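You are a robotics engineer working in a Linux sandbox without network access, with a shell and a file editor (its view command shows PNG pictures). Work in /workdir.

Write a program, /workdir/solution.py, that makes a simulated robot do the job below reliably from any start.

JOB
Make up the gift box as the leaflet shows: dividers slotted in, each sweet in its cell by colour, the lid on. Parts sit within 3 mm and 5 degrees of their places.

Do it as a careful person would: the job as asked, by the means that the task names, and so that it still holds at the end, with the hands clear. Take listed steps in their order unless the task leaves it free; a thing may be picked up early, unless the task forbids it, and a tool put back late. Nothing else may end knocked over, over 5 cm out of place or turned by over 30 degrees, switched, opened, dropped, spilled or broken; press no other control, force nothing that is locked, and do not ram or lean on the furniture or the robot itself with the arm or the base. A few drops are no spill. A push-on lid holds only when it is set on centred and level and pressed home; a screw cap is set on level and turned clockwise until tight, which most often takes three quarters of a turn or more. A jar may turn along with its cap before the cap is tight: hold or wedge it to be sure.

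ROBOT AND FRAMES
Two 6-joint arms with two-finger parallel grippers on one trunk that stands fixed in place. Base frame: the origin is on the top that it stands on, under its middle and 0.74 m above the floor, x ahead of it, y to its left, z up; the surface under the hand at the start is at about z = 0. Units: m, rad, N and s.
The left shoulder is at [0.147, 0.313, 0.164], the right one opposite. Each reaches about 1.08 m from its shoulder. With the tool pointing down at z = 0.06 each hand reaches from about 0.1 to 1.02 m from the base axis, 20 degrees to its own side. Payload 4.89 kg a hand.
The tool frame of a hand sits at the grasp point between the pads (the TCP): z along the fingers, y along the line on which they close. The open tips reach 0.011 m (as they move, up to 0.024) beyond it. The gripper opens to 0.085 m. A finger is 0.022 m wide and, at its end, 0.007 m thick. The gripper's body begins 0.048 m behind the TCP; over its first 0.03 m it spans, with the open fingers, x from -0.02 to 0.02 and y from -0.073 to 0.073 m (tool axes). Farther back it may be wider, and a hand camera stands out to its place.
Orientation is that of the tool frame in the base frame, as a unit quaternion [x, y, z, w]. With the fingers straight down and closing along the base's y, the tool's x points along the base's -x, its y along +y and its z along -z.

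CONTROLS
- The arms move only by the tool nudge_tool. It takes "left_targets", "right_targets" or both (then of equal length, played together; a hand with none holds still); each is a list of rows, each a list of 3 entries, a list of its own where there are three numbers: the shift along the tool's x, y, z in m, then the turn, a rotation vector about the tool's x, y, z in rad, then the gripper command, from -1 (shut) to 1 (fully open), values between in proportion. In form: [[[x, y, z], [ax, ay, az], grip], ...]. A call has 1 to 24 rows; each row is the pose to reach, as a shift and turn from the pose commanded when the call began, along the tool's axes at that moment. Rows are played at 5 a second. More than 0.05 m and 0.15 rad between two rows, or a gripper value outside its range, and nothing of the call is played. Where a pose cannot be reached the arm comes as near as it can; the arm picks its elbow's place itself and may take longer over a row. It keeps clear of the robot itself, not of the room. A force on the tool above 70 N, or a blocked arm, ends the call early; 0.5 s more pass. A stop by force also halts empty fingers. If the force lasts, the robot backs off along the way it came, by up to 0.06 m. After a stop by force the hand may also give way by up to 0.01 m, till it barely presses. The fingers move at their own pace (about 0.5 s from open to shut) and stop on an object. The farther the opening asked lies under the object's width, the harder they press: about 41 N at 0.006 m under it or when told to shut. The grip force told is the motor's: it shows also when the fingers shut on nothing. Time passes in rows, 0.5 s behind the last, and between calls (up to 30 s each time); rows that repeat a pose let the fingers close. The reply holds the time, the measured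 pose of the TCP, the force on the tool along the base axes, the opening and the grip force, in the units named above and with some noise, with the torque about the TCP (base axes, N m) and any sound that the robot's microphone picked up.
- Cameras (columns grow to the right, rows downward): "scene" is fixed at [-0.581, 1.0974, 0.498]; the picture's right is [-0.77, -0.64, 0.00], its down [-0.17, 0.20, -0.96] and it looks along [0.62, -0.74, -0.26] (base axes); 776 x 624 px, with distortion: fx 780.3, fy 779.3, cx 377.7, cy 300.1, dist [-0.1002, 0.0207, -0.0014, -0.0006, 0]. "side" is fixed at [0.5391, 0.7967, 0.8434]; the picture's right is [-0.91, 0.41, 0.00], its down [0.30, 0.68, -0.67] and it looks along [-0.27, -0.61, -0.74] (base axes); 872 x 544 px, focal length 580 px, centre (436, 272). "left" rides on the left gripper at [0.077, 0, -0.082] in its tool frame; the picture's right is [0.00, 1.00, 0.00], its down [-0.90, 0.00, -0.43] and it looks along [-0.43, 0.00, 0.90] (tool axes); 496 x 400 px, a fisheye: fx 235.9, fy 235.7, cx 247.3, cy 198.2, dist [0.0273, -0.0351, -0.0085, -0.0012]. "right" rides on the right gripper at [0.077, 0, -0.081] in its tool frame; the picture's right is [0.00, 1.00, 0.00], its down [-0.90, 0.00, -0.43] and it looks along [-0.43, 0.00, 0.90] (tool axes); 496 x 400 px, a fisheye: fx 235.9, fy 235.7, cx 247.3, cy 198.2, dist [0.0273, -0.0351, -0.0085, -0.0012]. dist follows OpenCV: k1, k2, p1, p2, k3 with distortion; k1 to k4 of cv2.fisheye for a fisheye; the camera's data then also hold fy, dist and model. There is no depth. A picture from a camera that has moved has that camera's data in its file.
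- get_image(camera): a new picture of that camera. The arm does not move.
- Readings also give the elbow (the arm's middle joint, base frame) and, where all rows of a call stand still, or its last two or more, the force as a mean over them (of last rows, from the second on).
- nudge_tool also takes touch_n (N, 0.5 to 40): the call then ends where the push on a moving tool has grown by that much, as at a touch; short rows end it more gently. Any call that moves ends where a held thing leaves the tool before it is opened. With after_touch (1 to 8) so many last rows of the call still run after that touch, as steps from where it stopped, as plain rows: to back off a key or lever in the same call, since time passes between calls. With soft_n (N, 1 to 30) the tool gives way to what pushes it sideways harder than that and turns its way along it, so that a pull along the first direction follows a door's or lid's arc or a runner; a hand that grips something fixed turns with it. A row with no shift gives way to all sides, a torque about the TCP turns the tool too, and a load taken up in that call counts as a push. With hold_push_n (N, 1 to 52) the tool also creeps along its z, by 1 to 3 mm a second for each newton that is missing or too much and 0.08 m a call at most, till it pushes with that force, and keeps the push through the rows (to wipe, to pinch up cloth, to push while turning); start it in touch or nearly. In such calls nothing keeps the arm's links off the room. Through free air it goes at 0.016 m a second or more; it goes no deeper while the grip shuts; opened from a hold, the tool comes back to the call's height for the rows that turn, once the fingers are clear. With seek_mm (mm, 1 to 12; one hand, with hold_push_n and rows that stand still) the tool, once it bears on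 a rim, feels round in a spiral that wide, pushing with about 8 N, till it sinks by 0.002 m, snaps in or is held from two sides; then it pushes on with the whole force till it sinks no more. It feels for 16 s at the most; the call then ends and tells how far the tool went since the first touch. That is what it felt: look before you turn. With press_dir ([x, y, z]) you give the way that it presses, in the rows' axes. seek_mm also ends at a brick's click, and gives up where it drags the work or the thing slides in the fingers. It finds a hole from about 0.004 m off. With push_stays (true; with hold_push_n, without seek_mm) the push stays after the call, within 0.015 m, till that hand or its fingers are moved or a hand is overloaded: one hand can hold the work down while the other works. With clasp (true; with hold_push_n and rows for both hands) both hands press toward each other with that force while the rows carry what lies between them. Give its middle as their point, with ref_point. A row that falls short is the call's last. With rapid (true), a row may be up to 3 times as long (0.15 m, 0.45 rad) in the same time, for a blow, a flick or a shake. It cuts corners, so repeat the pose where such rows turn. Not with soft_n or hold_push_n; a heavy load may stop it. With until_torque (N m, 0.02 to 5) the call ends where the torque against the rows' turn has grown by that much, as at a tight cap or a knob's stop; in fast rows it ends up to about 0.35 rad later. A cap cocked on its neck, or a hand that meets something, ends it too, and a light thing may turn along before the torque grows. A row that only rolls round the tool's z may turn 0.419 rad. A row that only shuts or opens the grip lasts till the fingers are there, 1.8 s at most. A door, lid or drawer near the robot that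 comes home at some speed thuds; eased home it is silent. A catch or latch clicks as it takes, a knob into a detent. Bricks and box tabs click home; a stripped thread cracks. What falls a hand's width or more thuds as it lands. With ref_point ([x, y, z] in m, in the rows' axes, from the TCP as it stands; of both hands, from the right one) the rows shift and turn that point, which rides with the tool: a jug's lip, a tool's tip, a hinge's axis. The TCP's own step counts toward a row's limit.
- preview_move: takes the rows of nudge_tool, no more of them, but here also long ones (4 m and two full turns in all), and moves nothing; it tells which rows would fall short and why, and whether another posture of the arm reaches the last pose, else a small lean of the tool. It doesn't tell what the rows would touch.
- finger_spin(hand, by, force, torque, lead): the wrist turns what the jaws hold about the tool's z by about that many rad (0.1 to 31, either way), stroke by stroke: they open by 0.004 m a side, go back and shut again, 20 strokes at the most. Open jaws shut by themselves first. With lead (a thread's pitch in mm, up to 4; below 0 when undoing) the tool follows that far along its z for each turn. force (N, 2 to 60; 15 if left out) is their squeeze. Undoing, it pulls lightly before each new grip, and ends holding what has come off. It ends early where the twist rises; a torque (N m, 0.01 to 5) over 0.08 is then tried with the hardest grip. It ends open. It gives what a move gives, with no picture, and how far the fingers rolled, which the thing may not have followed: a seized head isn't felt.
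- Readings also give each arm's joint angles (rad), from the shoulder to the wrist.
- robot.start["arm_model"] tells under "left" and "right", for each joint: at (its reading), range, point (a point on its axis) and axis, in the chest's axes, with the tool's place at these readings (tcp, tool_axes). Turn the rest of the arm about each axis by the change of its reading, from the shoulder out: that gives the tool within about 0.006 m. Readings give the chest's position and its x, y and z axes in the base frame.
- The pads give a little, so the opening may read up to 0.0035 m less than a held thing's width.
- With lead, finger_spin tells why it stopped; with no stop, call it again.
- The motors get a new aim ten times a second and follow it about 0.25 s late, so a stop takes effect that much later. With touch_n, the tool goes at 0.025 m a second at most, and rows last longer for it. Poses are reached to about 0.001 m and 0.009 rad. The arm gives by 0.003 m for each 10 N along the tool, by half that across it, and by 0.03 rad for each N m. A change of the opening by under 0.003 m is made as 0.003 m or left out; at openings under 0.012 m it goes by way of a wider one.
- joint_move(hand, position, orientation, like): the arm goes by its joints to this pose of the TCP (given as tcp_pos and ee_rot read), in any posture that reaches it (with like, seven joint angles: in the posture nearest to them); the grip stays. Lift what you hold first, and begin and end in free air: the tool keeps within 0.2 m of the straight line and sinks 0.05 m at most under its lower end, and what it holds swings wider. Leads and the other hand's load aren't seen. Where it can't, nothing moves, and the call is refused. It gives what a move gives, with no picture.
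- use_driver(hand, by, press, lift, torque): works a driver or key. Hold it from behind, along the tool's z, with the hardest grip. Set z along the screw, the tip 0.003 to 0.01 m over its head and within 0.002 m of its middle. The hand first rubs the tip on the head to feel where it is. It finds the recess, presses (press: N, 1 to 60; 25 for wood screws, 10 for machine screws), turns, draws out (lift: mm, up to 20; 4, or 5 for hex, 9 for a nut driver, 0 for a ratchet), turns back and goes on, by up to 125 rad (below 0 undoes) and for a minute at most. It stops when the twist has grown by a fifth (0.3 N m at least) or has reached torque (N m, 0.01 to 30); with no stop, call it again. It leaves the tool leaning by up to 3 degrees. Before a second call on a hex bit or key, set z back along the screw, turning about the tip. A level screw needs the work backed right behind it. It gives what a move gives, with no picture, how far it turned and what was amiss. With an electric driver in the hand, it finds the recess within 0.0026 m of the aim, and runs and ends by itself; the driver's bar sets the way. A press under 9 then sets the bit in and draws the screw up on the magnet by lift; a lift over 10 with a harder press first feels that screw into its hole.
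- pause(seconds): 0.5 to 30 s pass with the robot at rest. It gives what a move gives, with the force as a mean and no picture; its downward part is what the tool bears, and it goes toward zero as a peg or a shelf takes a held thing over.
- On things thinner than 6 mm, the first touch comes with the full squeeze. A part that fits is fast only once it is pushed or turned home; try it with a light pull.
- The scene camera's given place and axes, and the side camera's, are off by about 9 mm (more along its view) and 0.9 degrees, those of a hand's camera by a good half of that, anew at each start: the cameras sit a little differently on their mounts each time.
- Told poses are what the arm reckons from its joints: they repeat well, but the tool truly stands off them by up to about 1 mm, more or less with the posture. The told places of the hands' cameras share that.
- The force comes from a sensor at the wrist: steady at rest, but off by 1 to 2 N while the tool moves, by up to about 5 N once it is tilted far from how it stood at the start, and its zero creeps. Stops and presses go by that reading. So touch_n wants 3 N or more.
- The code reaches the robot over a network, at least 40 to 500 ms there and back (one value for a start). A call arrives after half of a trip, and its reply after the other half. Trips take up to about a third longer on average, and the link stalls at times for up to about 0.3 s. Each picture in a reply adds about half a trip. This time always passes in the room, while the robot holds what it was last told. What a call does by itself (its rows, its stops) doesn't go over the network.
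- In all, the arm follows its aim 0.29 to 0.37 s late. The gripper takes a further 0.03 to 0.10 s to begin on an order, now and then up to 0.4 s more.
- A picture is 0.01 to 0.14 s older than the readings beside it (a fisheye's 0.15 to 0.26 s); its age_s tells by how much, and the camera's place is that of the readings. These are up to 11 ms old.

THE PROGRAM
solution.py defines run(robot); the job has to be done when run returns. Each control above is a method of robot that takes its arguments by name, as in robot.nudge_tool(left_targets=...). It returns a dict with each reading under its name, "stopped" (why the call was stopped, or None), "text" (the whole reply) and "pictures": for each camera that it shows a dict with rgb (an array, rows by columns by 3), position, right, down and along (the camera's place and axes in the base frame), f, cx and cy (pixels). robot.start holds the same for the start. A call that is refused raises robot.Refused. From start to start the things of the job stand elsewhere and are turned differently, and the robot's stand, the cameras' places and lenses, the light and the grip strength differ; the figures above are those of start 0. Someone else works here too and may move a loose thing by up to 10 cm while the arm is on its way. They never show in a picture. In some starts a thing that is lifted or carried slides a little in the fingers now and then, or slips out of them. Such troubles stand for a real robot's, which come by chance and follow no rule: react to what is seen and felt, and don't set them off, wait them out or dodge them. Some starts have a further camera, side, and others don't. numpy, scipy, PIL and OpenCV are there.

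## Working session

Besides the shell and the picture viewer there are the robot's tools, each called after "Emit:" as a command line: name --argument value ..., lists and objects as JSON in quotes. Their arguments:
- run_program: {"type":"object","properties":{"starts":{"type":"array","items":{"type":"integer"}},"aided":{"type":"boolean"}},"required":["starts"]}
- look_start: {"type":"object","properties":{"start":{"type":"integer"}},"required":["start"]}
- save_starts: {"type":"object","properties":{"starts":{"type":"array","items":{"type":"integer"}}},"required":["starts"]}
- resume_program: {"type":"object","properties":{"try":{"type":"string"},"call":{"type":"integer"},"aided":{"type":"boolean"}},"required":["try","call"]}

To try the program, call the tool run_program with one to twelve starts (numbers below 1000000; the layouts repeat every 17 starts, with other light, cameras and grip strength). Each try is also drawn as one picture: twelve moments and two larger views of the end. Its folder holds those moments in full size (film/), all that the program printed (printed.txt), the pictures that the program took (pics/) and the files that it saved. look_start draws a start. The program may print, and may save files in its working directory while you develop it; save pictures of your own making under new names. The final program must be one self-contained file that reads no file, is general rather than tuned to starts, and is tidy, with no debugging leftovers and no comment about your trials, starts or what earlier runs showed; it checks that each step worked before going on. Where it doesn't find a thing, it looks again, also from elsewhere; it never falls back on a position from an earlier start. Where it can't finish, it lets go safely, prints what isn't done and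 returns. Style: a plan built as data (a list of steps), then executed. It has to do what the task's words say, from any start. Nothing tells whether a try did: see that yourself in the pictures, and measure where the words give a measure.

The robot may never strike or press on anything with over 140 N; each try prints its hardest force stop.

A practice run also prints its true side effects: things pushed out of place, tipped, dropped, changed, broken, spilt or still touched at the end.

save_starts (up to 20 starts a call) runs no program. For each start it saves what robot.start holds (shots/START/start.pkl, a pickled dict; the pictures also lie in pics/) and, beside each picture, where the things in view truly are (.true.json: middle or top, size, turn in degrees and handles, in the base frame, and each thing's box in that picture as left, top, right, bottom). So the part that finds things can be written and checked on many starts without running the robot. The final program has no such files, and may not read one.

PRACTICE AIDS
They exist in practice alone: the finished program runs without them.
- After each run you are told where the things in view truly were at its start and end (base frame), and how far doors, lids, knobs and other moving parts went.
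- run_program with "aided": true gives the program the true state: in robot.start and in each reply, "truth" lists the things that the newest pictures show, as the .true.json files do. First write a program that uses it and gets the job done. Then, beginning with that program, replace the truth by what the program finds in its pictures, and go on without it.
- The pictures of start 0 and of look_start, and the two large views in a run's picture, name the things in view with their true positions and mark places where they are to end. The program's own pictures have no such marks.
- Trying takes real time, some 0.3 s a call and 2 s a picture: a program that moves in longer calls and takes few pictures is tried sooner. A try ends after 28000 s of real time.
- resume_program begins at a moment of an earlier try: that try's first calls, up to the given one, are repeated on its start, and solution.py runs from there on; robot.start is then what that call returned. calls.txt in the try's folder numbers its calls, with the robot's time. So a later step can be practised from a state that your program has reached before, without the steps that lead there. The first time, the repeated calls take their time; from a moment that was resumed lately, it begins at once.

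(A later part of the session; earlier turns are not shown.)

```bash
cd /workdir && ls && ls runs | tail -15 && wc -l job.py src/*.py && cat build.sh mk.sh final.py
```

```text
__pycache__
acc.py
base.py
build.sh
calls.py
dev.py
dump.py
ev.py
exp.py
exp2.py
final.py
fit0.py
geo.py
held.py
inject.py
j.py
job.py
lib.py
logwrap.py
mk.sh
mkset.py
mont.py
pics
pics.py
resume.py
runs
shots
shownotes.py
solution.py
src
start0
t.py
t2.py
v
026_start3
026_start4
026_start5
026_start6
026_start7
027_start2001
027_start2002
027_start2003
027_start2004
027_start2005
027_start2006
027_start2007
027_start2008
027_start2009
027_start2010
  895 job.py
  155 src/a_head.py
  217 src/b_view.py
  159 src/c_box.py
  143 src/c_stray.py
   67 src/d_sweets.py
   97 src/e_tumbled.py
  282 src/m_hand.py
 2015 total
#!/bin/bash
# build.sh MAIN : library + MAIN + logging
cd /workdir; cat src/[a-m]_*.py > lib.py; cat lib.py $1 logwrap.py > solution.py; python3 -m py_compile solution.py
#!/bin/bash
# mk.sh 'python lines' : job + config + injection + logging
cd /workdir; cat src/[a-m]_*.py > lib.py; (cat lib.py job.py; echo; echo "$1"; cat inject.py logwrap.py) > solution.py; python3 -m py_compile solution.py
# assembles the final solution.py
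import glob,re,ast,sys
s=''.join(open(f).read() for f in sorted(glob.glob('/workdir/src/[a-m]_*.py')))+open('/workdir/job.py').read()
s='\n'.join(l for l in s.split('\n') if not re.match(r'\s*note\(',l))
s=re.sub(r'\n{4,}','\n\n\n',s)
s=re.sub(r'\n+(# -{20,})',r'\n\n\n\1',s)
assert 'note(' not in s
t=ast.parse(s)
open(sys.argv[1] if len(sys.argv)>1 else '/workdir/solution.py','w').write(s)
names=[n.id for n in ast.walk(t) if isinstance(n,ast.Name) and isinstance(n.ctx,ast.Load)]+[n.attr for n in ast.walk(t) if isinstance(n,ast.Attribute) and isinstance(n.ctx,ast.Load)]
for n in ast.walk(t):
    if isinstance(n,(ast.FunctionDef,ast.ClassDef)) and n.name not in names and not n.name.startswith('__') and n.name!='run': print('unused',n.name)
    if isinstance(n,ast.Name) and isinstance(n.ctx,ast.Store) and n.id not in names and n.id!='_': print('unused name',n.id,n.lineno)
    if isinstance(n,ast.Attribute) and isinstance(n.ctx,ast.Store) and n.attr not in names: print('unused attr',n.attr)
    if isinstance(n,(ast.Import,ast.ImportFrom)):
        for a in n.names:
            if (a.asname or a.name) not in names: print('unused import',a.name)
    if isinstance(n,ast.FunctionDef):
        loads={m.id for m in ast.walk(n) if isinstance(m,ast.Name) and isinstance(m.ctx,ast.Load)}
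        for v in {m.id for m in ast.walk(n) if isinstance(m,ast.Name) and isinstance(m.ctx,ast.Store)}|{a.arg for a in n.args.args}:
            if v not in loads and v not in ('_','self'): print('unused local',n.name,v)
for i,l in enumerate(s.split('\n'),1):
    if len(l)>120: print(i,len(l),l.strip())
print(len(s.split('\n')),'lines')
```

```bash
cd /workdir && cat job.py
```

```text
# ---------------------------------------------------------------- the bench

CARRY_HEIGHT = BOX_RIM + 0.015
WALL = (BOX_HALF + BOX_INNER) / 2
SURVEY_RADIUS = 0.17
FLIPS = [Frame.flat(0, 0, 0), Frame.flat(0, 0, np.pi)]
BOX_AREA = np.array([0.33, -0.03, 0])
BOX_SPOTS = [spot(0.36, -0.03, 0.26, 0, -0.2), spot(0.35, 0.08, 0.24, -0.5, -0.3), spot(0.35, -0.14, 0.24, 0.5, -0.3)]


def line_in_box(kind, offsets, side, z=0.0):
    """A frame in the box that runs as a divider of this kind does, at one of the offsets from the middle."""
    if kind == "long":
        return Frame.flat(0, side * offsets[1], 0, z)
    return Frame.flat(side * offsets[0], 0, np.pi / 2, z)


def divider_block(kind, frame):
    return Block(frame @ DIVIDER_MIDDLE, divider_half(kind))


def sweet_block(top):
    return Block(Frame.flat(*top[:2], 0, top[2] - SWEET_WIDTH / 2), (0, 0, 0), SWEET_WIDTH / 2)


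def finger_blocks(pose, opening):
    tips = [[0, side * (opening / 2 + 0.004), tip_reach(opening)] for side in (1, -1)]
    return [Block(Frame(tip, AXES), (0, 0, 0), 0.012) for tip in pose.frame.to_world(tips)]


def swing(way, size, turned=0.0):
    """Steps to and fro, ending where they began."""
    return [(*(t * size * way), t * turned) for t in (0.33, 0.67, 1, 0.5, 0, -0.33, -0.67, -1, -0.5, 0, 0, 0)]


def circle(size):
    return [(*(size * heading(a)), 0) for a in np.arange(13) * np.pi / 6] + [(0, 0, 0, 0)] * 3


class Bench:
    """The two hands, and what is known about the things in front of them."""

    def __init__(self, robot):
        self.left, self.right = Hand(robot, "left"), Hand(robot, "right")
        self.box = None
        self.racked = {}     # kind: frames of dividers in the holder
        self.slotted = []    # kind and frame in the box, of each divider that is in
        self.loose = []      # sweets outside the box
        self.vacated = []    # where the tops of the sweets were that have been taken
        self.filled = {}     # cell: whether its sweet was seen to stand right
        self.lost = None     # where a part left the hand that is not in its place
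        self.bumps = []      # blocks where a grip has failed
        self.surveys = 0

    def other(self, hand):
        return self.left if hand is self.right else self.right

    def use(self, hand):
        """Gives the hand, once the other one is out of its way."""
        other = self.other(hand)
        if other.off(other.rest) > 0.01:
            other.travel(other.rest)
        return hand

    def looks(self, hand, spots):
        """Pictures from those of the spots that the hand can get to."""
        if not hand.load:
            hand.asked_opening = FULL_OPENING
        for pose in spots:
            if hand.can_reach(pose):
                hand.travel(pose)
                yield hand.look()

    def look_around(self, hand, place, offsets):
        """Pictures of a place, with the camera at these offsets from it."""
        self.use(hand).asked_opening, views = FULL_OPENING, []
        for offset in offsets:
            pose = hand.viewpoint(place + offset, place)
            if pose:
                hand.travel(pose)
                views.append(hand.look())
        return views

    def survey(self, hand, place):
        """Pictures of a place from three sides, which are others each time."""
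        self.surveys += 1
        offsets = [0.1 * heading(0.8 * self.surveys + k * 2 * np.pi / 3) + 0.27 * UP for k in range(3)]
        views = self.look_around(hand, place * [1, 1, 0], offsets)
        if len(views) < 2:
            raise Trouble(f"the {hand.side} hand can't get a look at {place[:2].round(2)}")
        if self.in_box(place, 0.05) and not self.track_box(views):
            self.locate_box(hand)
        return views

    def locate_box(self, hand):
        spots = [replace(hand.pose, pos=pose.pos) for pose in BOX_SPOTS] if hand.load else BOX_SPOTS
        for view in self.looks(hand, spots):
            fit = find_box(view, BOX_AREA, 0.25)
            if fit:
                self.box = Frame.flat(*fit.frame.pos[:2], fit.frame.yaw).facing(self.box.yaw if self.box else 0)
                return
        raise Trouble("the box was not found")

    def track_box(self, views):
        """Measures the box anew. False if the pictures don't show it where it was."""
        fit = fit_outline(views, BOX_TOP, self.box)
        note('track', fit.support, fit.weakest, self.box.to_local(fit.frame.pos) * 1000, wrap(fit.frame.yaw - self.box.yaw))
        if fit.support > 0.55 and fit.weakest > 0.4:
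            self.box = fit.frame
        return self.box is fit.frame

    def hover(self, hand, aim):
        """Goes to the pose that `aim` gives for the box where it now is, and gives a picture from there."""
        confirmed = False
        for _ in range(3):
            hand.travel(aim())
            view, before = hand.look(), self.box
            if self.track_box([view]) or confirmed:
                return view
            opening = hand.asked_opening
            self.locate_box(hand)
            hand.asked_opening, confirmed = opening, apart(before.pos, self.box.pos) < 0.004
        raise Trouble("the box is not where it was seen")

    def in_box(self, point, margin=0.0):
        return bool(np.all(np.abs(self.box.to_local(point)[:2]) < BOX_HALF + margin))

    def cell_top(self, cell):
        """Where the top of the sweet in this cell belongs."""
        return self.box.to_world([*(CELL * cell), BOX_FLOOR + SWEET_HEIGHT])

    def walls(self):
        return [Block(self.box @ line_in_box(kind, WALL, side, BOX_RIM / 2), (half, 0.004, BOX_RIM / 2))
                for kind, half in zip(("long", "short"), BOX_HALF) for side in (1, -1)]

    def dividers(self, *kinds):
        return [divider_block(kind, self.box @ place) for kind, place in self.slotted if kind in kinds]

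    def blocks(self):
        """What the hands must not run into."""
        tops = [sweet.top for sweet in self.loose] + [self.cell_top(cell) for cell, done in self.filled.items() if done]
        return self.walls() + self.dividers(*DIVIDER) + [sweet_block(top) for top in tops]

    def over(self, hand, place, height):
        """The pose that holds the hand's load level over `place`, a frame in the box, with its foot at that height."""
        return hand.pose_for(self.box @ place.at_height(height) @ hand.load.held.inverse())

    def level(self, hand, place, height):
        """Comes from that height to press the load onto the box's rim. That sets it level in the
        fingers, and tells how high it is in them."""
        self.hover(hand, lambda: self.over(hand, place, height))
        hand.tare()
        hand.go(self.over(hand, place, BOX_RIM + 0.005), stride=0.003, touch_n=9)
        hand.lower(0)
        if not hand.press_down(8, self.over(hand, place, BOX_RIM - 0.006).pos[2], 0.001):
            raise Trouble("it did not meet the box's rim")
        part = hand.tool @ hand.load.held
        note('level', (part.pos[2] - BOX_RIM) * 1000, part.rot[2, :2], hand.push)
        hand.load.held = hand.tool.inverse() @ Frame.flat(*part.pos[:2], part.yaw, BOX_RIM)
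        hand.rise(0.009)

    def sink(self, hand, place, ledges, gentle, wiggles):
        """Lowers the load from just over the rim to `place`, slowly at the heights `ledges` where it may
        catch. Held up, it plays the wiggles in turn. Gives whether it is home, and the torque felt at the rim."""
        offset = self.over(hand, place, 0).pos[2]
        hand.tare()
        free, loaded, wiggles = [hand.torque], [], list(wiggles)
        for _ in range(120):
            foot = hand.pose.pos[2] - offset
            above, entering = foot - place.pos[2], foot > BOX_RIM - 0.009
            if above < -0.005:
                break
            note('sink', foot * 1000, hand.push, hand.torque)
            if entering:
                (loaded if hand.push > 0.7 else free).append(hand.torque)
            if hand.push < (7 if above < 0.004 else gentle if entering else 3.5):
                near = entering or any(-0.003 < foot - z < 0.006 for z in (*ledges, place.pos[2])) or above < 0
                hand.lower(0.001 if near or hand.push > 1.5 else 0.0035)
            elif above < 0.002 or not wiggles:
                return above < 0.002, np.mean(loaded or free, 0) - np.mean(free, 0)
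            else:
                note('wiggle', len(wiggles))
                hand.nudge(wiggles.pop(0))
        raise Trouble("it met nothing where it should sit")

    def recover(self):
        """After a step has failed: sets down what is held, raises the hands, and forgets what may have moved."""
        self.racked, self.loose = {}, []
        for hand in sorted((self.left, self.right), key=lambda hand: hand.load is not None):
            hand.wait()
            for action in (self._put_back, self._withdraw, self._untangle):
                try:
                    action(hand)
                except Trouble as trouble:
                    print(f"  while recovering: {trouble}")
                    if hand.load and not hand.gripping:
                        self.lost, hand.load = hand.tool.pos, None

    def _put_back(self, hand):
        if hand.load and hand.gripping:
            hand.rise(0.04)
            above = hand.load.origin.at_height(hand.load.origin.pos[2] + CARRY_HEIGHT)
            if hand.can_reach(above):
                hand.travel(above)
            hand.tare()
            hand.press_down(2.5, 0.02, 0.002)
        if hand.load:
            self.lost, hand.load = hand.tool.pos, None

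    @staticmethod
    def _withdraw(hand):
        if hand.pose.pos[2] < TRAVEL_HEIGHT + 0.02 and not hand.load:
            if hand.gripping:
                hand.let_go(0.005 if hand.opening > 0.03 else 0.012)
            hand.go(hand.pose.backed(0.04), stride=0.008)
            hand.go(hand.pose.at_height(max(hand.pose.pos[2], TRAVEL_HEIGHT + 0.03)))

    @staticmethod
    def _untangle(hand):
        if hand.pose.pos[2] > TRAVEL_HEIGHT and not hand.load:
            hand.untangle()


def clear_hands(bench):
    for hand in (bench.right, bench.left):
        hand.go(hand.pose.at_height(REST_HEIGHT if hand.pose.pos[2] > 0.2 else 0.15))
        hand.travel(hand.rest)


def calibrate(bench, side):
    """Measures how the hand's camera sits, by looking at the empty box from several sides."""
    hand = bench.use(getattr(bench, side))
    hand.camera.mount = hand.camera.told
    bench.locate_box(hand)
    yaw = hand.easy_yaw(bench.box.pos, bench.box.yaw, np.pi / 2)
    views = []
    for quarters, height, lean in ((0, 0.09, 0), (-1, 0.09, 0), (0, 0.2, -0.4), (1, 0.12, -0.3)):
        hand.go(Pose(bench.box.pos + height * UP, yaw + quarters * np.pi / 2, lean))
        views.append(hand.look())
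    fit = fit_outline(views, EMPTY_BOX, bench.box, reaches=(12, 8, 4, 2.5, 2, 1.5), calibrate=True)
    note('calib', fit.support, hand.camera.mount.pos)
    if fit.support < 0.8:
        raise Trouble("the pictures of the box do not agree")
    hand.camera.calibrated, bench.box = True, fit.frame


def clamp(hand, part, width):
    """Shuts the fingers on a rigid part, which they turn square to them and pull to their middle."""
    hand.set_opening(0)
    note('clamp', hand.opening, hand.squeeze)
    if not hand.gripping or not width - 0.0035 < hand.opening < width + 0.002:
        raise Trouble("the fingers did not get hold of it")
    held = hand.tool.inverse() @ part
    across = held.rot[:, np.abs(held.rot[1]).argmax()]
    squaring = turn(np.cross(across * np.sign(across[1]), AXES[1]))
    held = Frame(np.zeros(3), squaring) @ held
    return replace(held, pos=held.pos - (held @ DIVIDER_MIDDLE).pos * AXES[1])


def measure_load(hand, view, outline, freedom):
    fit = fit_outline([view], outline, view.tool @ hand.load.held, freedom, (4, 3, 2, 1.5))
    note('held', fit.support, (view.tool @ hand.load.held).to_local(fit.frame.pos) * 1000, wrap(fit.frame.yaw - (view.tool @ hand.load.held).yaw))
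    if fit.support > 0.4:
        hand.load.held = view.tool.inverse() @ fit.frame


# ---------------------------------------------------------------- dividers

RACK_AREA = np.array([0.23, -0.28, 0])
RACK_SPOTS = [spot(0.29, -0.25, 0.26, 0, -0.3), spot(0.38, -0.33, 0.26, 0, -0.3), spot(0.3, -0.2, 0.18, -0.8, -0.1),
              spot(0.38, -0.42, 0.18, 0.3, -0.5)]
MEETING = np.array([0.33, 0.0, 0.1])

# Ways to take a divider, as the tool's lean and its distance from the middle. Leaning lets the arm reach close to
# its own foot. Seated fingers must miss the crossing dividers, and a flat divider's middle is left to the other hand.
CENTRED_GRIPS = [(0, 0), (-0.26, 0), (0.26, 0), (-0.26, 0.008), (-0.5, 0.004), (-0.65, 0)]
GRIPS = {"long": CENTRED_GRIPS + [(-0.26, 0.03), (-0.5, 0.03), (-0.65, 0.03), (-0.78, 0.035), (-0.65, 0.05),
                                  (-0.78, 0.05), (-0.65, 0.07), (-0.78, 0.07), (0, 0.06), (0, -0.06)],
         "short": CENTRED_GRIPS + [(-0.65, 0.012), (-0.78, 0.012), (0, 0.055), (0, -0.055), (-0.4, 0.06)],
         "flat": [(0, along) for along in (0.055, -0.055, 0.07, -0.07, 0.043, -0.043, 0, 0.083, -0.083)]
         + [(lean, along) for lean in (-0.3, -0.55, -0.75) for along in (0.055, 0.07, 0.083, 0)]}


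def lies_flat(divider):
    return abs(divider.rot[2, 1]) > abs(divider.rot[2, 2])


def in_holder(bench, divider):
    upright = divider.rot[2, 2] > 0.97
    return upright and abs(divider.pos[2] - RACK_FLOOR - 0.002) < 0.005 and not bench.in_box(divider.pos)


def sideways(held, along=0.0):
    """The freedom of a divider between the fingers to shift and to swing toward one of them."""
    axis, freedom = np.abs(held.rot[1]).argmax(), np.zeros(6)
    freedom[[0, axis, 6 - axis]] = along, 0.005, 0.04
    return freedom


def racked_divider(bench, kind):
    views = []
    if not bench.racked.get(kind):
        for view in bench.looks(bench.use(bench.right), RACK_SPOTS):
            views.append(view)
            if len(views) > 1:
                bench.racked = {each: [frame for _, frame in find_racked(views[-2:], each, RACK_AREA, 0.25)
                                       if not bench.in_box(frame.pos, 0.01)] for each in DIVIDER}
                if bench.racked[kind]:
                    break
    return (bench.racked[kind].pop(0), []) if bench.racked.get(kind) else None


def strays(bench, views, kind, place, radius, least):
    """Frames of the dividers of this kind that are not in their grooves, the clearest first."""
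    found = find_strays(views, kind, place, radius, bench.dividers(kind), bench.walls() + bench.dividers(*DIVIDER))
    return [frame for score, frame in found if score > least]


def fallen_divider(bench, kind, places):
    """A divider that has fallen, measured from both sides and from above, and the others around it."""
    for place in places:
        surveyed, confirmed = bench.survey(bench.right, place), []
        rough = {each: strays(bench, surveyed, each, place, SURVEY_RADIUS, 0.7) for each in DIVIDER}
        for guess in sorted(rough[kind][:3], key=partial(in_holder, bench)):
< truncated lines 327-583 >
...t of reach")
    hand.asked_opening = SWEET_OPEN
    hand.travel(pose.shifted(SWEET_LIFT * UP))
    for _ in range(2):
        seen = [other for other in spot_sweets(bench, hand.look(), sweet.top, 0.12)
                if other.colour == sweet.colour and apart(other.top, sweet.top) < 0.012]
        if not seen:
            raise Trouble(f"the {sweet.colour} sweet is not where it was seen")
        note('sweet', sweet.colour, pose.lean, (seen[0].top - sweet.top) * 1000, seen[0].contrast)
        sweet, pose = seen[0], sweet_pose(seen[0].top, pose.yaw, pose.lean)
        hand.settle(pose.shifted(0.04 * UP), 0.0012)
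    bench.loose.remove(sweet)
    bench.bumps += finger_blocks(pose, SWEET_OPEN)
    if not hand.go(pose, stride=0.003, touch_n=3) and hand.pose.pos[2] > pose.pos[2] + 0.008:
        raise Trouble(f"something is in the way to the {sweet.colour} sweet")
    pinch(hand, SWEET_WIDTH - 0.0017)
    hand.load, bench.bumps = Load(hand.tool.inverse() @ Frame.flat(*sweet.top[:2], 0), hand.pose), []
    bench.vacated.append(sweet.top)
    hand.go(hand.pose.shifted(SWEET_LIFT * UP), stride=0.01)


def set_down(hand, pose):
    """Lowers the held sweet to about that pose, till it stands, and lets it go."""
    hand.settle(pose.shifted(0.03 * UP), 0.001)
    hand.tare()
    if not hand.go(pose.shifted(0.011 * UP), stride=0.002, touch_n=3):
        raise Trouble("something is in the sweet's way")
    hand.lower(0)
    hand.press_down(1.3, pose.pos[2] - 0.003, 0.0012)
    note('down', (hand.pose.pos - pose.pos) * 1000, hand.push, hand.opening, hand.squeeze)
    hand.let_go(0.004)
    hand.rise(0.05)


def set_on_tray(bench, lean):
    """Sets the held sweet where another has stood, with the tool at this lean, and gives its top."""
    hand = bench.left
    free = [top for top in bench.vacated if all(apart(top, other.top) > 0.05 for other in bench.loose)]
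    for top in sorted(free, key=lambda top: -apart(top, hand.base))[:4]:
        pose = best_sweet_pose(bench, top, [lean], SWEET_WIDTH + 0.004)
        if pose:
            hand.travel(pose.shifted((SWEET_LIFT + 0.005) * UP))
            set_down(hand, pose.shifted(0.002 * UP))
            return top
    raise Trouble("there is no free place on the tray")


def drag_sweet(bench, top, step):
    return bench.left.drag(top, bench.left.easy_yaw(top, bench.box.yaw, np.pi / 2), step)


def look_into(bench, colour, cell):
    """The top of the sweet of this colour that stands in the cell, if there is one."""
    hand = bench.left

    def aim(turned):
        """The camera stands toward the box's middle, as far as the wrist allows with ease."""
        top = bench.cell_top(cell)
        neutral = hand.neutral_yaw(top)
        x, y, _ = top - bench.box.pos + 0.02 * heading(neutral)
        return Pose(top + 0.055 * UP, neutral + wrap(np.arctan2(y, x) - neutral) / 2 + turned)

    for turned in (0, 1.2, -1.2):
        hand.asked_opening = SWEET_OPEN
        view = bench.hover(hand, partial(aim, turned))
        for sweet in find_sweets(view, bench.cell_top(cell), 0.022, BOX_FLOOR + SWEET_HEIGHT):
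            note('in cell', sweet.colour, cell, bench.box.rot.T @ (sweet.top - bench.cell_top(cell)) * 1000, sweet.contrast)
            if sweet.colour == colour:
                return sweet.top
    return None


def centre_sweet(bench, colour, cell):
    """Draws the sweet in this cell to the cell's middle. False if no sweet of this colour stands there."""
    for tolerance in (0.0014, 0.0016, 0.0018, 0.002, 0.0022):
        top = look_into(bench, colour, cell)
        if top is not None and apart(top, bench.cell_top(cell)) < tolerance:
            return True
        if top is None or not drag_sweet(bench, top, bench.cell_top(cell) - top):
            break
    return False


def fallen_sweet(bench, colour, places):
    """A sweet of this colour that has tipped over or stands in the box, but not in a cell that is done."""
    done = [cell for cell, right in bench.filled.items() if right]
    wanted = sum(each == colour and cell not in done for _, (each, cell) in CELLS)
    for place in places:
        views = bench.survey(bench.left, place)
        for view in views:
            spot_sweets(bench, view)
        if sum(sweet.colour == colour for sweet in bench.loose) >= wanted:
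            return None
        for sweet in find_tumbled(views, colour, place, SURVEY_RADIUS):
            note('tumbled', sweet.score, sweet.tilt, sweet.middle * 1000)
            astray = sweet.tilt > 0.4 or bench.in_box(sweet.middle)
            placed = any(apart(sweet.middle, bench.cell_top(cell)) < 0.012 for cell in done)
            if sweet.score > 0.6 and astray and not placed and apart(sweet.middle, bench.left.base) > 0.13:
                bench.loose = [other for other in bench.loose if apart(other.top, sweet.middle) > 0.03]
                return sweet
    return None


def righting_grips(bench, sweet):
    """Ways to take a fallen sweet, the best first: the pose, the opening, and the lean at which
    the sweet will be nearest to upright."""
    hand, blocks, ways = bench.left, bench.blocks(), []
    yaws = hand.neutral_yaw(sweet.middle) + np.radians(np.arange(-150, 151, 6))
    leans = (0,) if bench.in_box(sweet.middle) else (0, LEANS[1], -0.4, -0.8)
    for yaw, lean, (opening, back, cost) in product(yaws, leans, RIGHTING_HOLDS):
        pose = Pose(sweet.middle, yaw, lean).backed(back)
        final = np.clip(lean + np.arctan2(sweet.axis @ heading(yaw), sweet.axis[2]), *LEANS)
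        tilt = np.arccos(np.clip((turn((lean - final) * heading(yaw + np.pi / 2)) @ sweet.axis)[2], -1, 1))
        gap = room(pose, opening, blocks)
        cost += max(tilt, 0.3) + 1500 * max(0.0015 - gap, 0) + 0.1 * (hand.twist(pose) + abs(lean))
        ways.append((cost, pose, opening, final))
    return [way[1:] for way in sorted(ways, key=lambda way: way[0])]


def stand_up(bench, colour, places):
    """Brings a fallen sweet of this colour back onto the tray, upright."""
    hand, drags = bench.left, 0
    for _ in range(7):
        sweet = fallen_sweet(bench, colour, places)
        if not sweet:
            return
        bench.lost, ways = sweet.middle, righting_grips(bench, sweet)
        middle = bench.cell_top(np.rint(bench.box.to_local(sweet.middle)[:2] / CELL))
        on_floor = bench.in_box(sweet.middle) and sweet.middle[2] < BOX_FLOOR + 0.024
        if on_floor and apart(sweet.middle, middle) > 0.003 and drags < 2:
            drags += 1
            top = sweet.middle + (SWEET_HEIGHT / 2 + 0.004 * np.sin(sweet.tilt)) * UP
            drag_sweet(bench, top, middle - sweet.middle)
            places = [middle]
            continue
        way = next((way for way in ways[:40] if hand.can_pick(way[0], SWEET_LIFT)), None)
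        if not way:
            raise Trouble(f"the fallen {colour} sweet is out of reach")
        pose, hand.asked_opening, final = way
        note('righting', pose.angles, hand.asked_opening, final)
        hand.travel(pose.shifted(0.05 * UP))
        hand.settle(pose.shifted(0.035 * UP))
        if not hand.go(pose, stride=0.002, touch_n=3):
            hand.lower(-0.002)
        note('reached', (hand.pose.pos - pose.pos) * 1000)
        pinch(hand, SWEET_WIDTH)
        hand.load = Load(hand.tool.inverse() @ Frame.flat(*sweet.middle[:2], 0), hand.pose)
        hand.go(hand.pose.shifted(max(CARRY_HEIGHT + 0.022 - sweet.middle[2], 0.03) * UP), stride=0.008)
        bench.lost = set_on_tray(bench, final)
        places, drags = [bench.lost], 0
    raise Trouble(f"the fallen {colour} sweet could not be stood up")


def put_in_cell(bench, cell):
    """The fingers go in along a diagonal of the cell, where there is room for them."""
    hand = bench.left
    middle = bench.cell_top(cell)
    turns = [np.pi / 2 + side * CELL_DIAGONAL + k * np.pi for side in (1, -1) for k in (0, 1)]

    def aim(turned):
        top = bench.cell_top(cell)
        return sweet_pose(top, hand.easy_yaw(top, bench.box.yaw + turned, 2 * np.pi))

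    turns.sort(key=lambda turned: hand.twist(aim(turned)) - 15 * heading(aim(turned).yaw) @ (middle - bench.box.pos))
    lift = CARRY_HEIGHT - BOX_FLOOR
    turned = next((turned for turned in turns if hand.can_pick(aim(turned), lift)), None)
    if turned is None:
        raise Trouble("the cell is out of reach")
    bench.filled[cell] = False
    bench.hover(hand, lambda: aim(turned).shifted(lift * UP))
    set_down(hand, aim(turned))


def fill_cell(bench, colour, cell):
    """Sees to it that a sweet of this colour stands in the middle of the cell."""
    hand = bench.use(bench.left)
    if cell in bench.filled:
        bench.filled[cell] = centre_sweet(bench, colour, cell)
        if bench.filled[cell]:
            bench.lost = None
            return
    if bench.lost is not None or cell in bench.filled:
        stand_up(bench, colour, [place for place in (bench.lost, bench.box.pos) if place is not None])
        bench.lost = None
    sweet = loose_sweet(bench, colour)
    if not sweet:
        stand_up(bench, colour, [TRAY_AREA, (TRAY_AREA + bench.box.pos) / 2, bench.box.pos])
        raise Trouble(f"no {colour} sweet stood on the tray")
    take_sweet(bench, sweet)
    if abs(hand.pose.lean) > 0.1:
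        take_sweet(bench, replace(sweet, top=set_on_tray(bench, hand.pose.lean)))
        if abs(hand.pose.lean) > 0.1:
            raise Trouble("the sweet can't be taken from straight above")
    put_in_cell(bench, cell)
    bench.filled[cell] = centre_sweet(bench, colour, cell)
    if not bench.filled[cell]:
        raise Trouble("the sweet does not stand in the middle of its cell")


# ---------------------------------------------------------------- the lid

LID_AREA = np.array([0.5, -0.35, 0])
LID_SPOTS = [spot(0.5, -0.38, 0.28), spot(0.42, -0.3, 0.22, -0.5), spot(0.45, -0.48, 0.22, 0.5)]
LID_PASSAGE = 0.35    # the x at which the lid is carried past the leaflet
LID_GRIP = spot(0, 0, 0.0355).frame
LID_HOME = Frame.flat(0, 0, 0, BOX_RIM - PLUG_DEPTH)


def take_lid(bench):
    """Lifts the lid by its handle, and gives the height at which it is carried."""
    hand, fit = bench.right, None
    if bench.lost is not None:
        fit = find_fallen_lid(bench.survey(hand, bench.lost), bench.lost, SURVEY_RADIUS)
    fit = fit or next(filter(None, (find_lid(view, LID_AREA, 0.25) for view in bench.looks(hand, LID_SPOTS))), None)
    if not fit:
        bench.lost = bench.box.pos
        raise Trouble("the lid was not found")
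    lid = fit.frame.facing(hand.easy_yaw(fit.frame.pos, fit.frame.yaw))
    hand.asked_opening = 0.036
    hand.travel(hand.pose_for(lid @ LID_GRIP).backed(0.075))
    for _ in range(2):
        fit = fit_outline([hand.look()], LID, lid)
        note('lid', fit.support, lid.to_local(fit.frame.pos) * 1000, wrap(fit.frame.yaw - lid.yaw), lid.pos[2], lid.rot[2])
        if fit.support < 0.5:
            raise Trouble("the lid is not where it was seen")
        lid = fit.frame
        hand.settle(hand.pose_for(lid @ LID_GRIP).backed(0.03))
    pose = hand.pose_for(lid @ LID_GRIP)
    if not hand.go(pose, stride=0.003, touch_n=5) and hand.off(pose) > 0.006:
        raise Trouble("something is in the way to the lid's handle")
    hand.load = Load(clamp(hand, lid, 2 * HANDLE_HALF[1]), hand.pose)
    height = max(CARRY_HEIGHT + np.abs(lid.rot[2, :2]) @ BOX_HALF, lid.pos[2] + 0.03)
    hand.go(hand.pose.shifted((height - lid.pos[2]) * UP), stride=0.01)
    if lid.pos[0] > LID_PASSAGE and not bench.in_box(lid.pos):
        hand.go(hand.pose.shifted((LID_PASSAGE - lid.pos[0]) * AXES[0]))
    return height


def put_lid_on(bench):
    hand = bench.use(bench.right)
    if bench.lost is None:
        bench.hover(hand, lambda: Pose(bench.box.pos + TRAVEL_HEIGHT * UP, hand.easy_yaw(bench.box.pos, bench.box.yaw)))
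    height = take_lid(bench)
    place = min((LID_HOME @ flip for flip in FLIPS), key=lambda place: hand.twist(bench.over(hand, place, 0)))
    still = np.zeros(3)
    wiggles = [circle(0.001), swing(still, 0, 0.012), circle(0.002), swing(still, 0, 0.025), circle(0.003)]
    for _ in range(4):
        bench.level(hand, place @ Frame.flat(0, 0, 0.07), height)
        view = bench.hover(hand, lambda: bench.over(hand, place, BOX_RIM + 0.025))
        measure_load(hand, view, LID, (0.003, 0.002, 0, 0, 0, 0.02))
        hand.settle(bench.over(hand, place, BOX_RIM + 0.003))
        if bench.sink(hand, place, [], 4, wiggles)[0]:
            break
        height = CARRY_HEIGHT
        hand.rise(0.02)
    else:
        raise Trouble("it does not go into the box")
    hand.press_down(20, hand.pose.pos[2] - 0.004, 0.001)
    note('pressed', hand.push, (hand.tool @ hand.load.held).pos[2] * 1000)
    hand.lower(-0.006)
    hand.let_go(0.02)
    bench.lost = hand.tool.pos
    hand.rise(0.06)
    view = hand.look()
    fit = fit_outline([view], LID, bench.box @ place, (0.003, 0.003, 0.002, 0.01, 0.01, 0.02))
    miss = (bench.box @ place).inverse() @ fit.frame
    note('lid on', fit.support, miss.pos * 1000, turn_vector(miss.rot))
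    if fit.support < 0.5 or np.linalg.norm(miss.pos) > 0.004 or np.linalg.norm(turn_vector(miss.rot)) > 0.035:
        raise Trouble("it does not sit level on the box")
    bench.lost = None


# ---------------------------------------------------------------- the plan

LEAFLET = [["pink", "green", "purple"],
           ["white", "yellow", "white"],
           ["purple", "green", "pink"]]
CELLS = [(f"the {colour} sweet in row {row + 1}, cell {column + 1}", (colour, (column - 1, 1 - row)))
         for row, colours in enumerate(LEAFLET) for column, colour in enumerate(colours)]

PLAN = [("clear the hands", clear_hands, ()),
        *[(f"look at the box with the {side} hand", calibrate, (side,)) for side in ("left", "right")],
        *[(f"slot in the {which} {kind} divider", slot_divider, (kind, side))
          for kind in ("long", "short") for which, side in (("first", 1), ("second", -1))],
        *[(f"put {what}", fill_cell, arguments) for what, arguments in CELLS],
        *[(f"check {what}", fill_cell, arguments) for what, arguments in CELLS],
        ("put the lid on", put_lid_on, ()),
        ("clear the hands", clear_hands, ())]
TRIES = 10


def carry_out(bench, name, action, arguments):
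    """Tries a step till it works. False if it never does."""
    for _ in range(TRIES):
        try:
            note('STEP', name)
            action(bench, *arguments)
            return True
        except (Trouble, np.linalg.LinAlgError) as trouble:
            print(f"{name}: {trouble}")
            note('TROUBLE', str(trouble))
            bench.recover()
    return False


def run(robot):
    bench = Bench(robot)
    for index, step in enumerate(PLAN):
        if not carry_out(bench, *step):
            carry_out(bench, *PLAN[-1])
            print("Not done: " + "; ".join(name for name, _, _ in PLAN[index:-1]))
            return
    print("The gift box is made up.")
```

```bash
cd /workdir && sed -n 322,590p job.py
```

```text
    """A divider that has fallen, measured from both sides and from above, and the others around it."""
    for place in places:
        surveyed, confirmed = bench.survey(bench.right, place), []
        rough = {each: strays(bench, surveyed, each, place, SURVEY_RADIUS, 0.7) for each in DIVIDER}
        for guess in sorted(rough[kind][:3], key=partial(in_holder, bench)):
            middle = (guess @ DIVIDER_MIDDLE).pos
            offsets = [aside * heading(guess.yaw + np.pi / 2) + (0.225 - middle[2]) * UP for aside in (0.11, -0.11, 0)]
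            views = (surveyed + bench.look_around(bench.right, middle, offsets))[-4:]
            others = [divider_block(each, frame) for each in rough for frame in rough[each] if frame is not guess]
            note('inspected', kind)
            confirmed += [(divider, others) for divider in strays(bench, views, kind, middle, 0.04, 0.97)
                          if apart(divider.pos, guess.pos) < 0.035][:1]
            if confirmed and not in_holder(bench, confirmed[-1][0]):
                return confirmed[-1]
        if confirmed:
            return confirmed[0]
    return None


def divider_poses(hand, kind, divider):
    """Poses at which the hand could take the divider from above, the best first."""
    sides = [divider @ DIVIDER_MIDDLE @ Frame(np.zeros(3), turn(k * np.pi / 2 * AXES[0])) for k in range(4)]
    top = max(sides, key=lambda side: side.rot[2, 2])
    top = top @ Frame(np.zeros(3), turn(-np.clip(np.arctan2(*top.rot[2, 1:]), -0.15, 0.15) * AXES[0]))
    easy = hand.easy_yaw(top.pos, top.yaw)
    other = easy - np.pi * np.sign(easy - hand.neutral_yaw(top.pos))
    for lean, along in GRIPS["flat" if lies_flat(divider) else kind]:
        grip = spot(along, 0, 0.0245 * np.cos(lean) + 0.004 * abs(lean) - 0.0045, 0, lean)
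        for yaw in (easy, other, 2 * easy - other):
            yield Pose.of(top.facing(yaw) @ grip.frame, yaw)


def close_in(hand, kind, divider, pose, back, least_support, along=0.0):
    """Looks at the divider from afar and from the offset `back`, and gives it and the pose to grip it."""
    grip, views = divider.inverse() @ pose.frame, []
    for last in (False, True):
        views.append(hand.look())
        fit = fit_outline(views, DIVIDER[kind], divider, sideways(grip.inverse(), along), (5, 3, 2, 1.5))
        note('divider', fit.support, divider.to_local(fit.frame.pos) * 1000, turn_vector(divider.rot.T @ fit.frame.rot))
        if fit.support < least_support:
            raise Trouble(f"the {kind} divider is not where it was seen")
        divider, pose = fit.frame, Pose.of(fit.frame @ grip, pose.yaw)
        hand.settle(pose.shifted(back), 0.0015 if last else 0.0008)
    return divider, pose


def find_divider(bench, kind):
    """A divider of this kind that is not in its grooves, and the fallen ones around it."""
    if bench.lost is None:
        found = racked_divider(bench, kind) or fallen_divider(bench, kind, [bench.box.pos, RACK_AREA])
    else:
        found = fallen_divider(bench, kind, [bench.lost, bench.box.pos]) or racked_divider(bench, kind)
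    if not found:
        bench.lost = None
        raise Trouble(f"no {kind} divider was found")
    return found


def draw_out(bench, hand, divider, blocks):
    """Draws a flat divider along its length, to where there is more room beside it."""
    def space(shift):
        return max(min(block.distance([middle.to_world([along + shift, 0, 0])]) for block in blocks) for along in ends)

    middle, ends = divider @ DIVIDER_MIDDLE, (0.05, -0.05)
    for shift, along in product(sorted((0.045, -0.045), key=space, reverse=True), (0, *ends)):
        top, step = middle.to_world([along, 0, 0]) + DIVIDER_THICK / 2 * UP, shift * heading(middle.yaw)
        pose = Pose(top + tip_reach(NARROW_OPENING) * UP, hand.easy_yaw(top, middle.yaw + np.pi / 2))
        if all(room_from_above(end, NARROW_OPENING, blocks) > 0.001 and hand.can_pick(end, CARRY_HEIGHT)
               for end in (pose, pose.shifted(step))):
            bench.lost, bench.bumps = middle.pos + step, []
            return hand.drag(top, pose.yaw, step)
    return False


def take_divider(bench, kind):
    """Gives the hand that has taken a divider of this kind."""
    divider, neighbours = find_divider(bench, kind)
    width, lift = DIVIDER_HEIGHT if lies_flat(divider) else DIVIDER_THICK, max(CARRY_HEIGHT - divider.pos[2], 0.04)
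    hand, blocks = bench.use(bench.right), bench.blocks() + neighbours
    grips = [(room_from_above(pose, width + play, blocks + bench.bumps), pose, width + play)
             for play in (0.018, 0.009) for pose in divider_poses(hand, kind, divider)]
    grips.sort(key=lambda grip: -min(grip[0] // 0.001, 3))
    gap, pose, opening = next((grip for grip in grips if hand.can_pick(grip[1], lift)), (-1, None, None))
    if gap < 0.001 and lies_flat(divider) and not bench.in_box(divider.pos) and draw_out(bench, hand, divider, blocks):
        raise Trouble(f"the {kind} divider had to be drawn into the open")
    if not pose:
        raise Trouble(f"the {kind} divider is out of reach")
    note('grip', lies_flat(divider), pose.angles, divider.to_local(pose.pos) * 1000, gap, opening)
    hand.asked_opening = opening
    hand.travel(pose.shifted(lift * UP))
    divider, pose = close_in(hand, kind, divider, pose, (0.03 if gap > 0.003 else lift - 0.008) * UP, 0.35, 0.003)
    bench.bumps += finger_blocks(pose, opening)
    hand.tare()
    if hand.go(pose.shifted(0.008 * UP), stride=0.004, touch_n=4):
        hand.lower(0)
        hand.press_down(2, pose.pos[2] + 0.0007, 0.0013)
    note('reached', (hand.pose.pos - pose.pos) * 1000, hand.push)
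    if hand.pose.pos[2] > pose.pos[2] + 0.009:
        raise Trouble(f"something is in the way to the {kind} divider")
    if hand.push > 1.5:
        hand.lower(-0.0022)
    hand.load, bench.bumps = Load(clamp(hand, divider, width), hand.pose), []
    hand.go(hand.pose.shifted(lift * UP), stride=0.01)
    return hand


def hand_over(bench, giver, kind):
    """Passes the divider to the other hand, which grips it a quarter turn nearer to its top edge."""
    taker, held = bench.other(giver), giver.load.held
    facing = Pose(MEETING, 0, 0, -taker.sign * np.pi / 4)
    middles = [Frame(MEETING, turn(k * np.pi * UP) @ turn((2 * j + 1) * np.pi / 4 * AXES[0]))
               for k in (0, 1) for j in range(4)]
    for middle in sorted(middles, key=lambda middle: middle.rot[:, 2] @ facing.fingers):
        shown = giver.pose_for(middle @ DIVIDER_MIDDLE.inverse() @ held.inverse())
        if shown.fingers[2] < 0 < shown.fingers[1] * taker.sign and giver.can_reach(shown, shown.backed(0.085)):
            break
    else:
        raise Trouble("the hands can't meet")
    giver.travel(shown)
    divider = giver.tool @ held
    along = giver.pose.backed(0.02).pos[0] - MEETING[0]
    pose = facing.shifted((-1 if along > 0 else 1) * max(0.055 - abs(along), 0) * AXES[0]).backed(0.019)
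    width = DIVIDER_THICK if abs(divider.rot[:, 2] @ pose.fingers) > 0.7 else DIVIDER_HEIGHT
    taker.asked_opening = width + 0.022
    taker.travel(pose.backed(0.08))
    divider, pose = close_in(taker, kind, divider, pose, -0.04 * pose.fingers, 0.2)
    if not taker.go(pose, stride=0.005, touch_n=5):
        raise Trouble("the hands got in each other's way")
    taken = clamp(taker, divider, width)
    taker.load = Load(taken, Pose(bench.box.pos + 0.04 * UP, taker.easy_yaw(bench.box.pos, bench.box.yaw + 0.7)))
    giver.let_go(0.016)
    giver.go(giver.pose.backed(0.07), stride=0.012)
    return bench.use(taker)


def choose_places(bench, hand, kind, side):
    """The divider's place in its grooves, and a wall to level it on, turned so that the arm reaches both."""
    groove = line_in_box(kind, GROOVE, side, BOX_FLOOR)
    walls = [line_in_box(kind, WALL, each) for each in (side, -side)]
    walls.sort(key=lambda wall: (bench.box @ wall).pos[0])
    for flip in sorted(FLIPS, key=lambda flip: hand.twist(bench.over(hand, groove @ flip, 0))):
        for wall in walls:
            stops = [(wall, CARRY_HEIGHT), (wall, BOX_RIM), (groove, BOX_RIM), (groove, BOX_FLOOR)]
            if hand.can_reach(*(bench.over(hand, place @ flip, height) for place, height in stops)):
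                return groove @ flip, wall @ flip
    raise Trouble("its grooves are out of reach")


def work_into_grooves(bench, hand, kind, place, wall):
    """If one end catches on the rim, the torque tells which, and the next try is farther toward the other end."""
    ledges = [BOX_FLOOR + DIVIDER_HEIGHT] if kind == "short" else []
    height = max(CARRY_HEIGHT, (hand.tool @ hand.load.held).pos[2])
    for correction in (0.0025, 0.002, 0.0015, 0.0015, 0):
        bench.level(hand, wall, height)
        view = bench.hover(hand, lambda: bench.over(hand, place, BOX_RIM + 0.006))
        measure_load(hand, view, DIVIDER[kind], sideways(hand.load.held))
        hand.settle(bench.over(hand, place, BOX_RIM + 0.003))
        along, across = (bench.box @ place).rot.T[:2]
        wiggles = [swing(across, 0.0015), swing(along, 0.0018), circle(0.002), swing(along, 0.003),
                   swing(across, 0, 0.02)]
        home, torque = bench.sink(hand, place, ledges, 1.6, wiggles)
        note('home', home, (hand.tool @ hand.load.held).pos[2] * 1000, torque @ across)
        if home:
            return
        if abs(torque @ across) > 0.06:
            hand.load.held = hand.load.held @ Frame.flat(-correction * np.sign(torque @ across), 0, 0)
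        height = BOX_RIM + 0.032
        hand.go(hand.pose.at_height(bench.over(hand, place, height).pos[2]), stride=0.005)
    raise Trouble("it does not go into its grooves")


def slot_divider(bench, kind, side):
    hand, passes = take_divider(bench, kind), 0
    while hand.load.held.rot[2, 2] > -0.5:
        if (passes := passes + 1) > 3:
            raise Trouble("it could not be turned upright")
        hand = hand_over(bench, hand, kind)
    place, wall = choose_places(bench, hand, kind, side)
    work_into_grooves(bench, hand, kind, place, wall)
    hand.lower(-0.002)
    hand.let_go(0.012)
    bench.lost = hand.tool.pos
    hand.rise(0.07)
    view = hand.look()
    bench.track_box([view])
    fit = fit_outline([view], DIVIDER[kind], bench.box @ place, (0, 0.002, 0, 0, 0, 0.01), (3, 2, 1.5))
    note('seated', fit.support, (bench.box @ place).to_local(fit.frame.pos) * 1000)
    if fit.support < 0.4 or apart(fit.frame.pos, (bench.box @ place).pos) > 0.003:
        raise Trouble("it does not show in its grooves")
    bench.slotted.append((kind, place))
    bench.lost = None


# ---------------------------------------------------------------- sweets

TRAY_AREA = np.array([0.33, 0.3, 0])
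TRAY_SPOTS = [spot(0.36, 0.3, 0.22, 0, -0.3)] + [spot(x, y, 0.11, 0, -0.1) for x, y in (
    (0.33, 0.3), (0.33, 0.18), (0.41, 0.24), (0.41, 0.36), (0.34, 0.43), (0.42, 0.48), (0.25, 0.2))]
SWEET_OPEN = 0.053
SWEET_LIFT = CARRY_HEIGHT - TRAY_FLOOR
CELL_DIAGONAL = np.radians(38.7)
LEANS = (-0.85, 0.35)

# Holds on a fallen sweet: the opening, how far the TCP stays behind its middle, and how much worse that is.
RIGHTING_HOLDS = [(0.054, 0.016, 0), (0.046, 0.016, 0.2), (0.05, 0.028, 0.6)]


def sweet_pose(top, yaw, lean=0.0):
    """The tool's pose with the pads on the widest part of an upright sweet."""
    return Pose(top - 0.0175 * UP, yaw, lean).backed(0.014 + 0.004 * abs(lean))


def spot_sweets(bench, view, centre=TRAY_AREA, radius=0.28):
    """Brings the list of loose sweets up to date, and gives those that this picture shows."""
    seen = [sweet for sweet in find_sweets(view, centre, radius, TRAY_FLOOR + SWEET_HEIGHT)
            if not bench.in_box(sweet.top, 0.015)]
    bench.loose = seen + [old for old in bench.loose if all(apart(old.top, new.top) > 0.03 for new in seen)]
    return seen


def loose_sweet(bench, colour):
    """A sweet of this colour that stands outside the box: a clear one, and far from the arm's foot."""
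    hand = bench.left
    views = bench.looks(hand, TRAY_SPOTS)
    while not (sweets := [sweet for sweet in bench.loose if sweet.colour == colour]):
        view = next(views, None)
        if not view:
            return None
        spot_sweets(bench, view)
    return max(sweets, key=lambda sweet: min(sweet.contrast, 0.6) + apart(sweet.top, hand.base))


def pinch(hand, opening):
    """Closes on a sweet a little more at a time, till it is held, but too lightly to dent."""
    for _ in range(14):
        closed, squeeze = hand.move_fingers(opening), hand.squeeze
        note('pinch', opening * 1000, hand.opening * 1000, squeeze, closed)
        if closed and 1.5 < squeeze < 6.5:
            return
        hand.set_opening(opening + 0.005)
        opening -= max(2.8 - squeeze, -0.7) / 3200
    raise Trouble("the fingers missed the sweet")


def best_sweet_pose(bench, top, leans, opening):
    """A pose at an upright sweet that the arm can reach, with room for the hand."""
    hand, blocks = bench.left, [block for block in bench.blocks() if apart(block.frame.pos, top) > 0.02] + bench.bumps
    for lean in leans:
        middle = np.arctan2(*hand.outward(top)[1::-1]) if lean < 0 else hand.neutral_yaw(top)
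        poses = [sweet_pose(top, middle + yaw, lean) for yaw in np.radians([0, -20, 20, -40, 40, -60, 60, -80, 80])]
        poses.sort(key=lambda pose: -min(room(pose, opening, blocks) // 0.003, 2))
        for pose in [pose for pose in poses if clear_of_back(pose)][:4]:
            if hand.can_pick(pose, SWEET_LIFT):
                return pose
    return None


def take_sweet(bench, sweet):
    hand = bench.left
    pose = best_sweet_pose(bench, sweet.top, (0, -0.3, -0.5, -0.7), SWEET_OPEN)
    if not pose:
        raise Trouble(f"the {sweet.colour} sweet is out of reach")
    hand.asked_opening = SWEET_OPEN
    hand.travel(pose.shifted(SWEET_LIFT * UP))
    for _ in range(2):
        seen = [other for other in spot_sweets(bench, hand.look(), sweet.top, 0.12)
                if other.colour == sweet.colour and apart(other.top, sweet.top) < 0.012]
        if not seen:
            raise Trouble(f"the {sweet.colour} sweet is not where it was seen")
```

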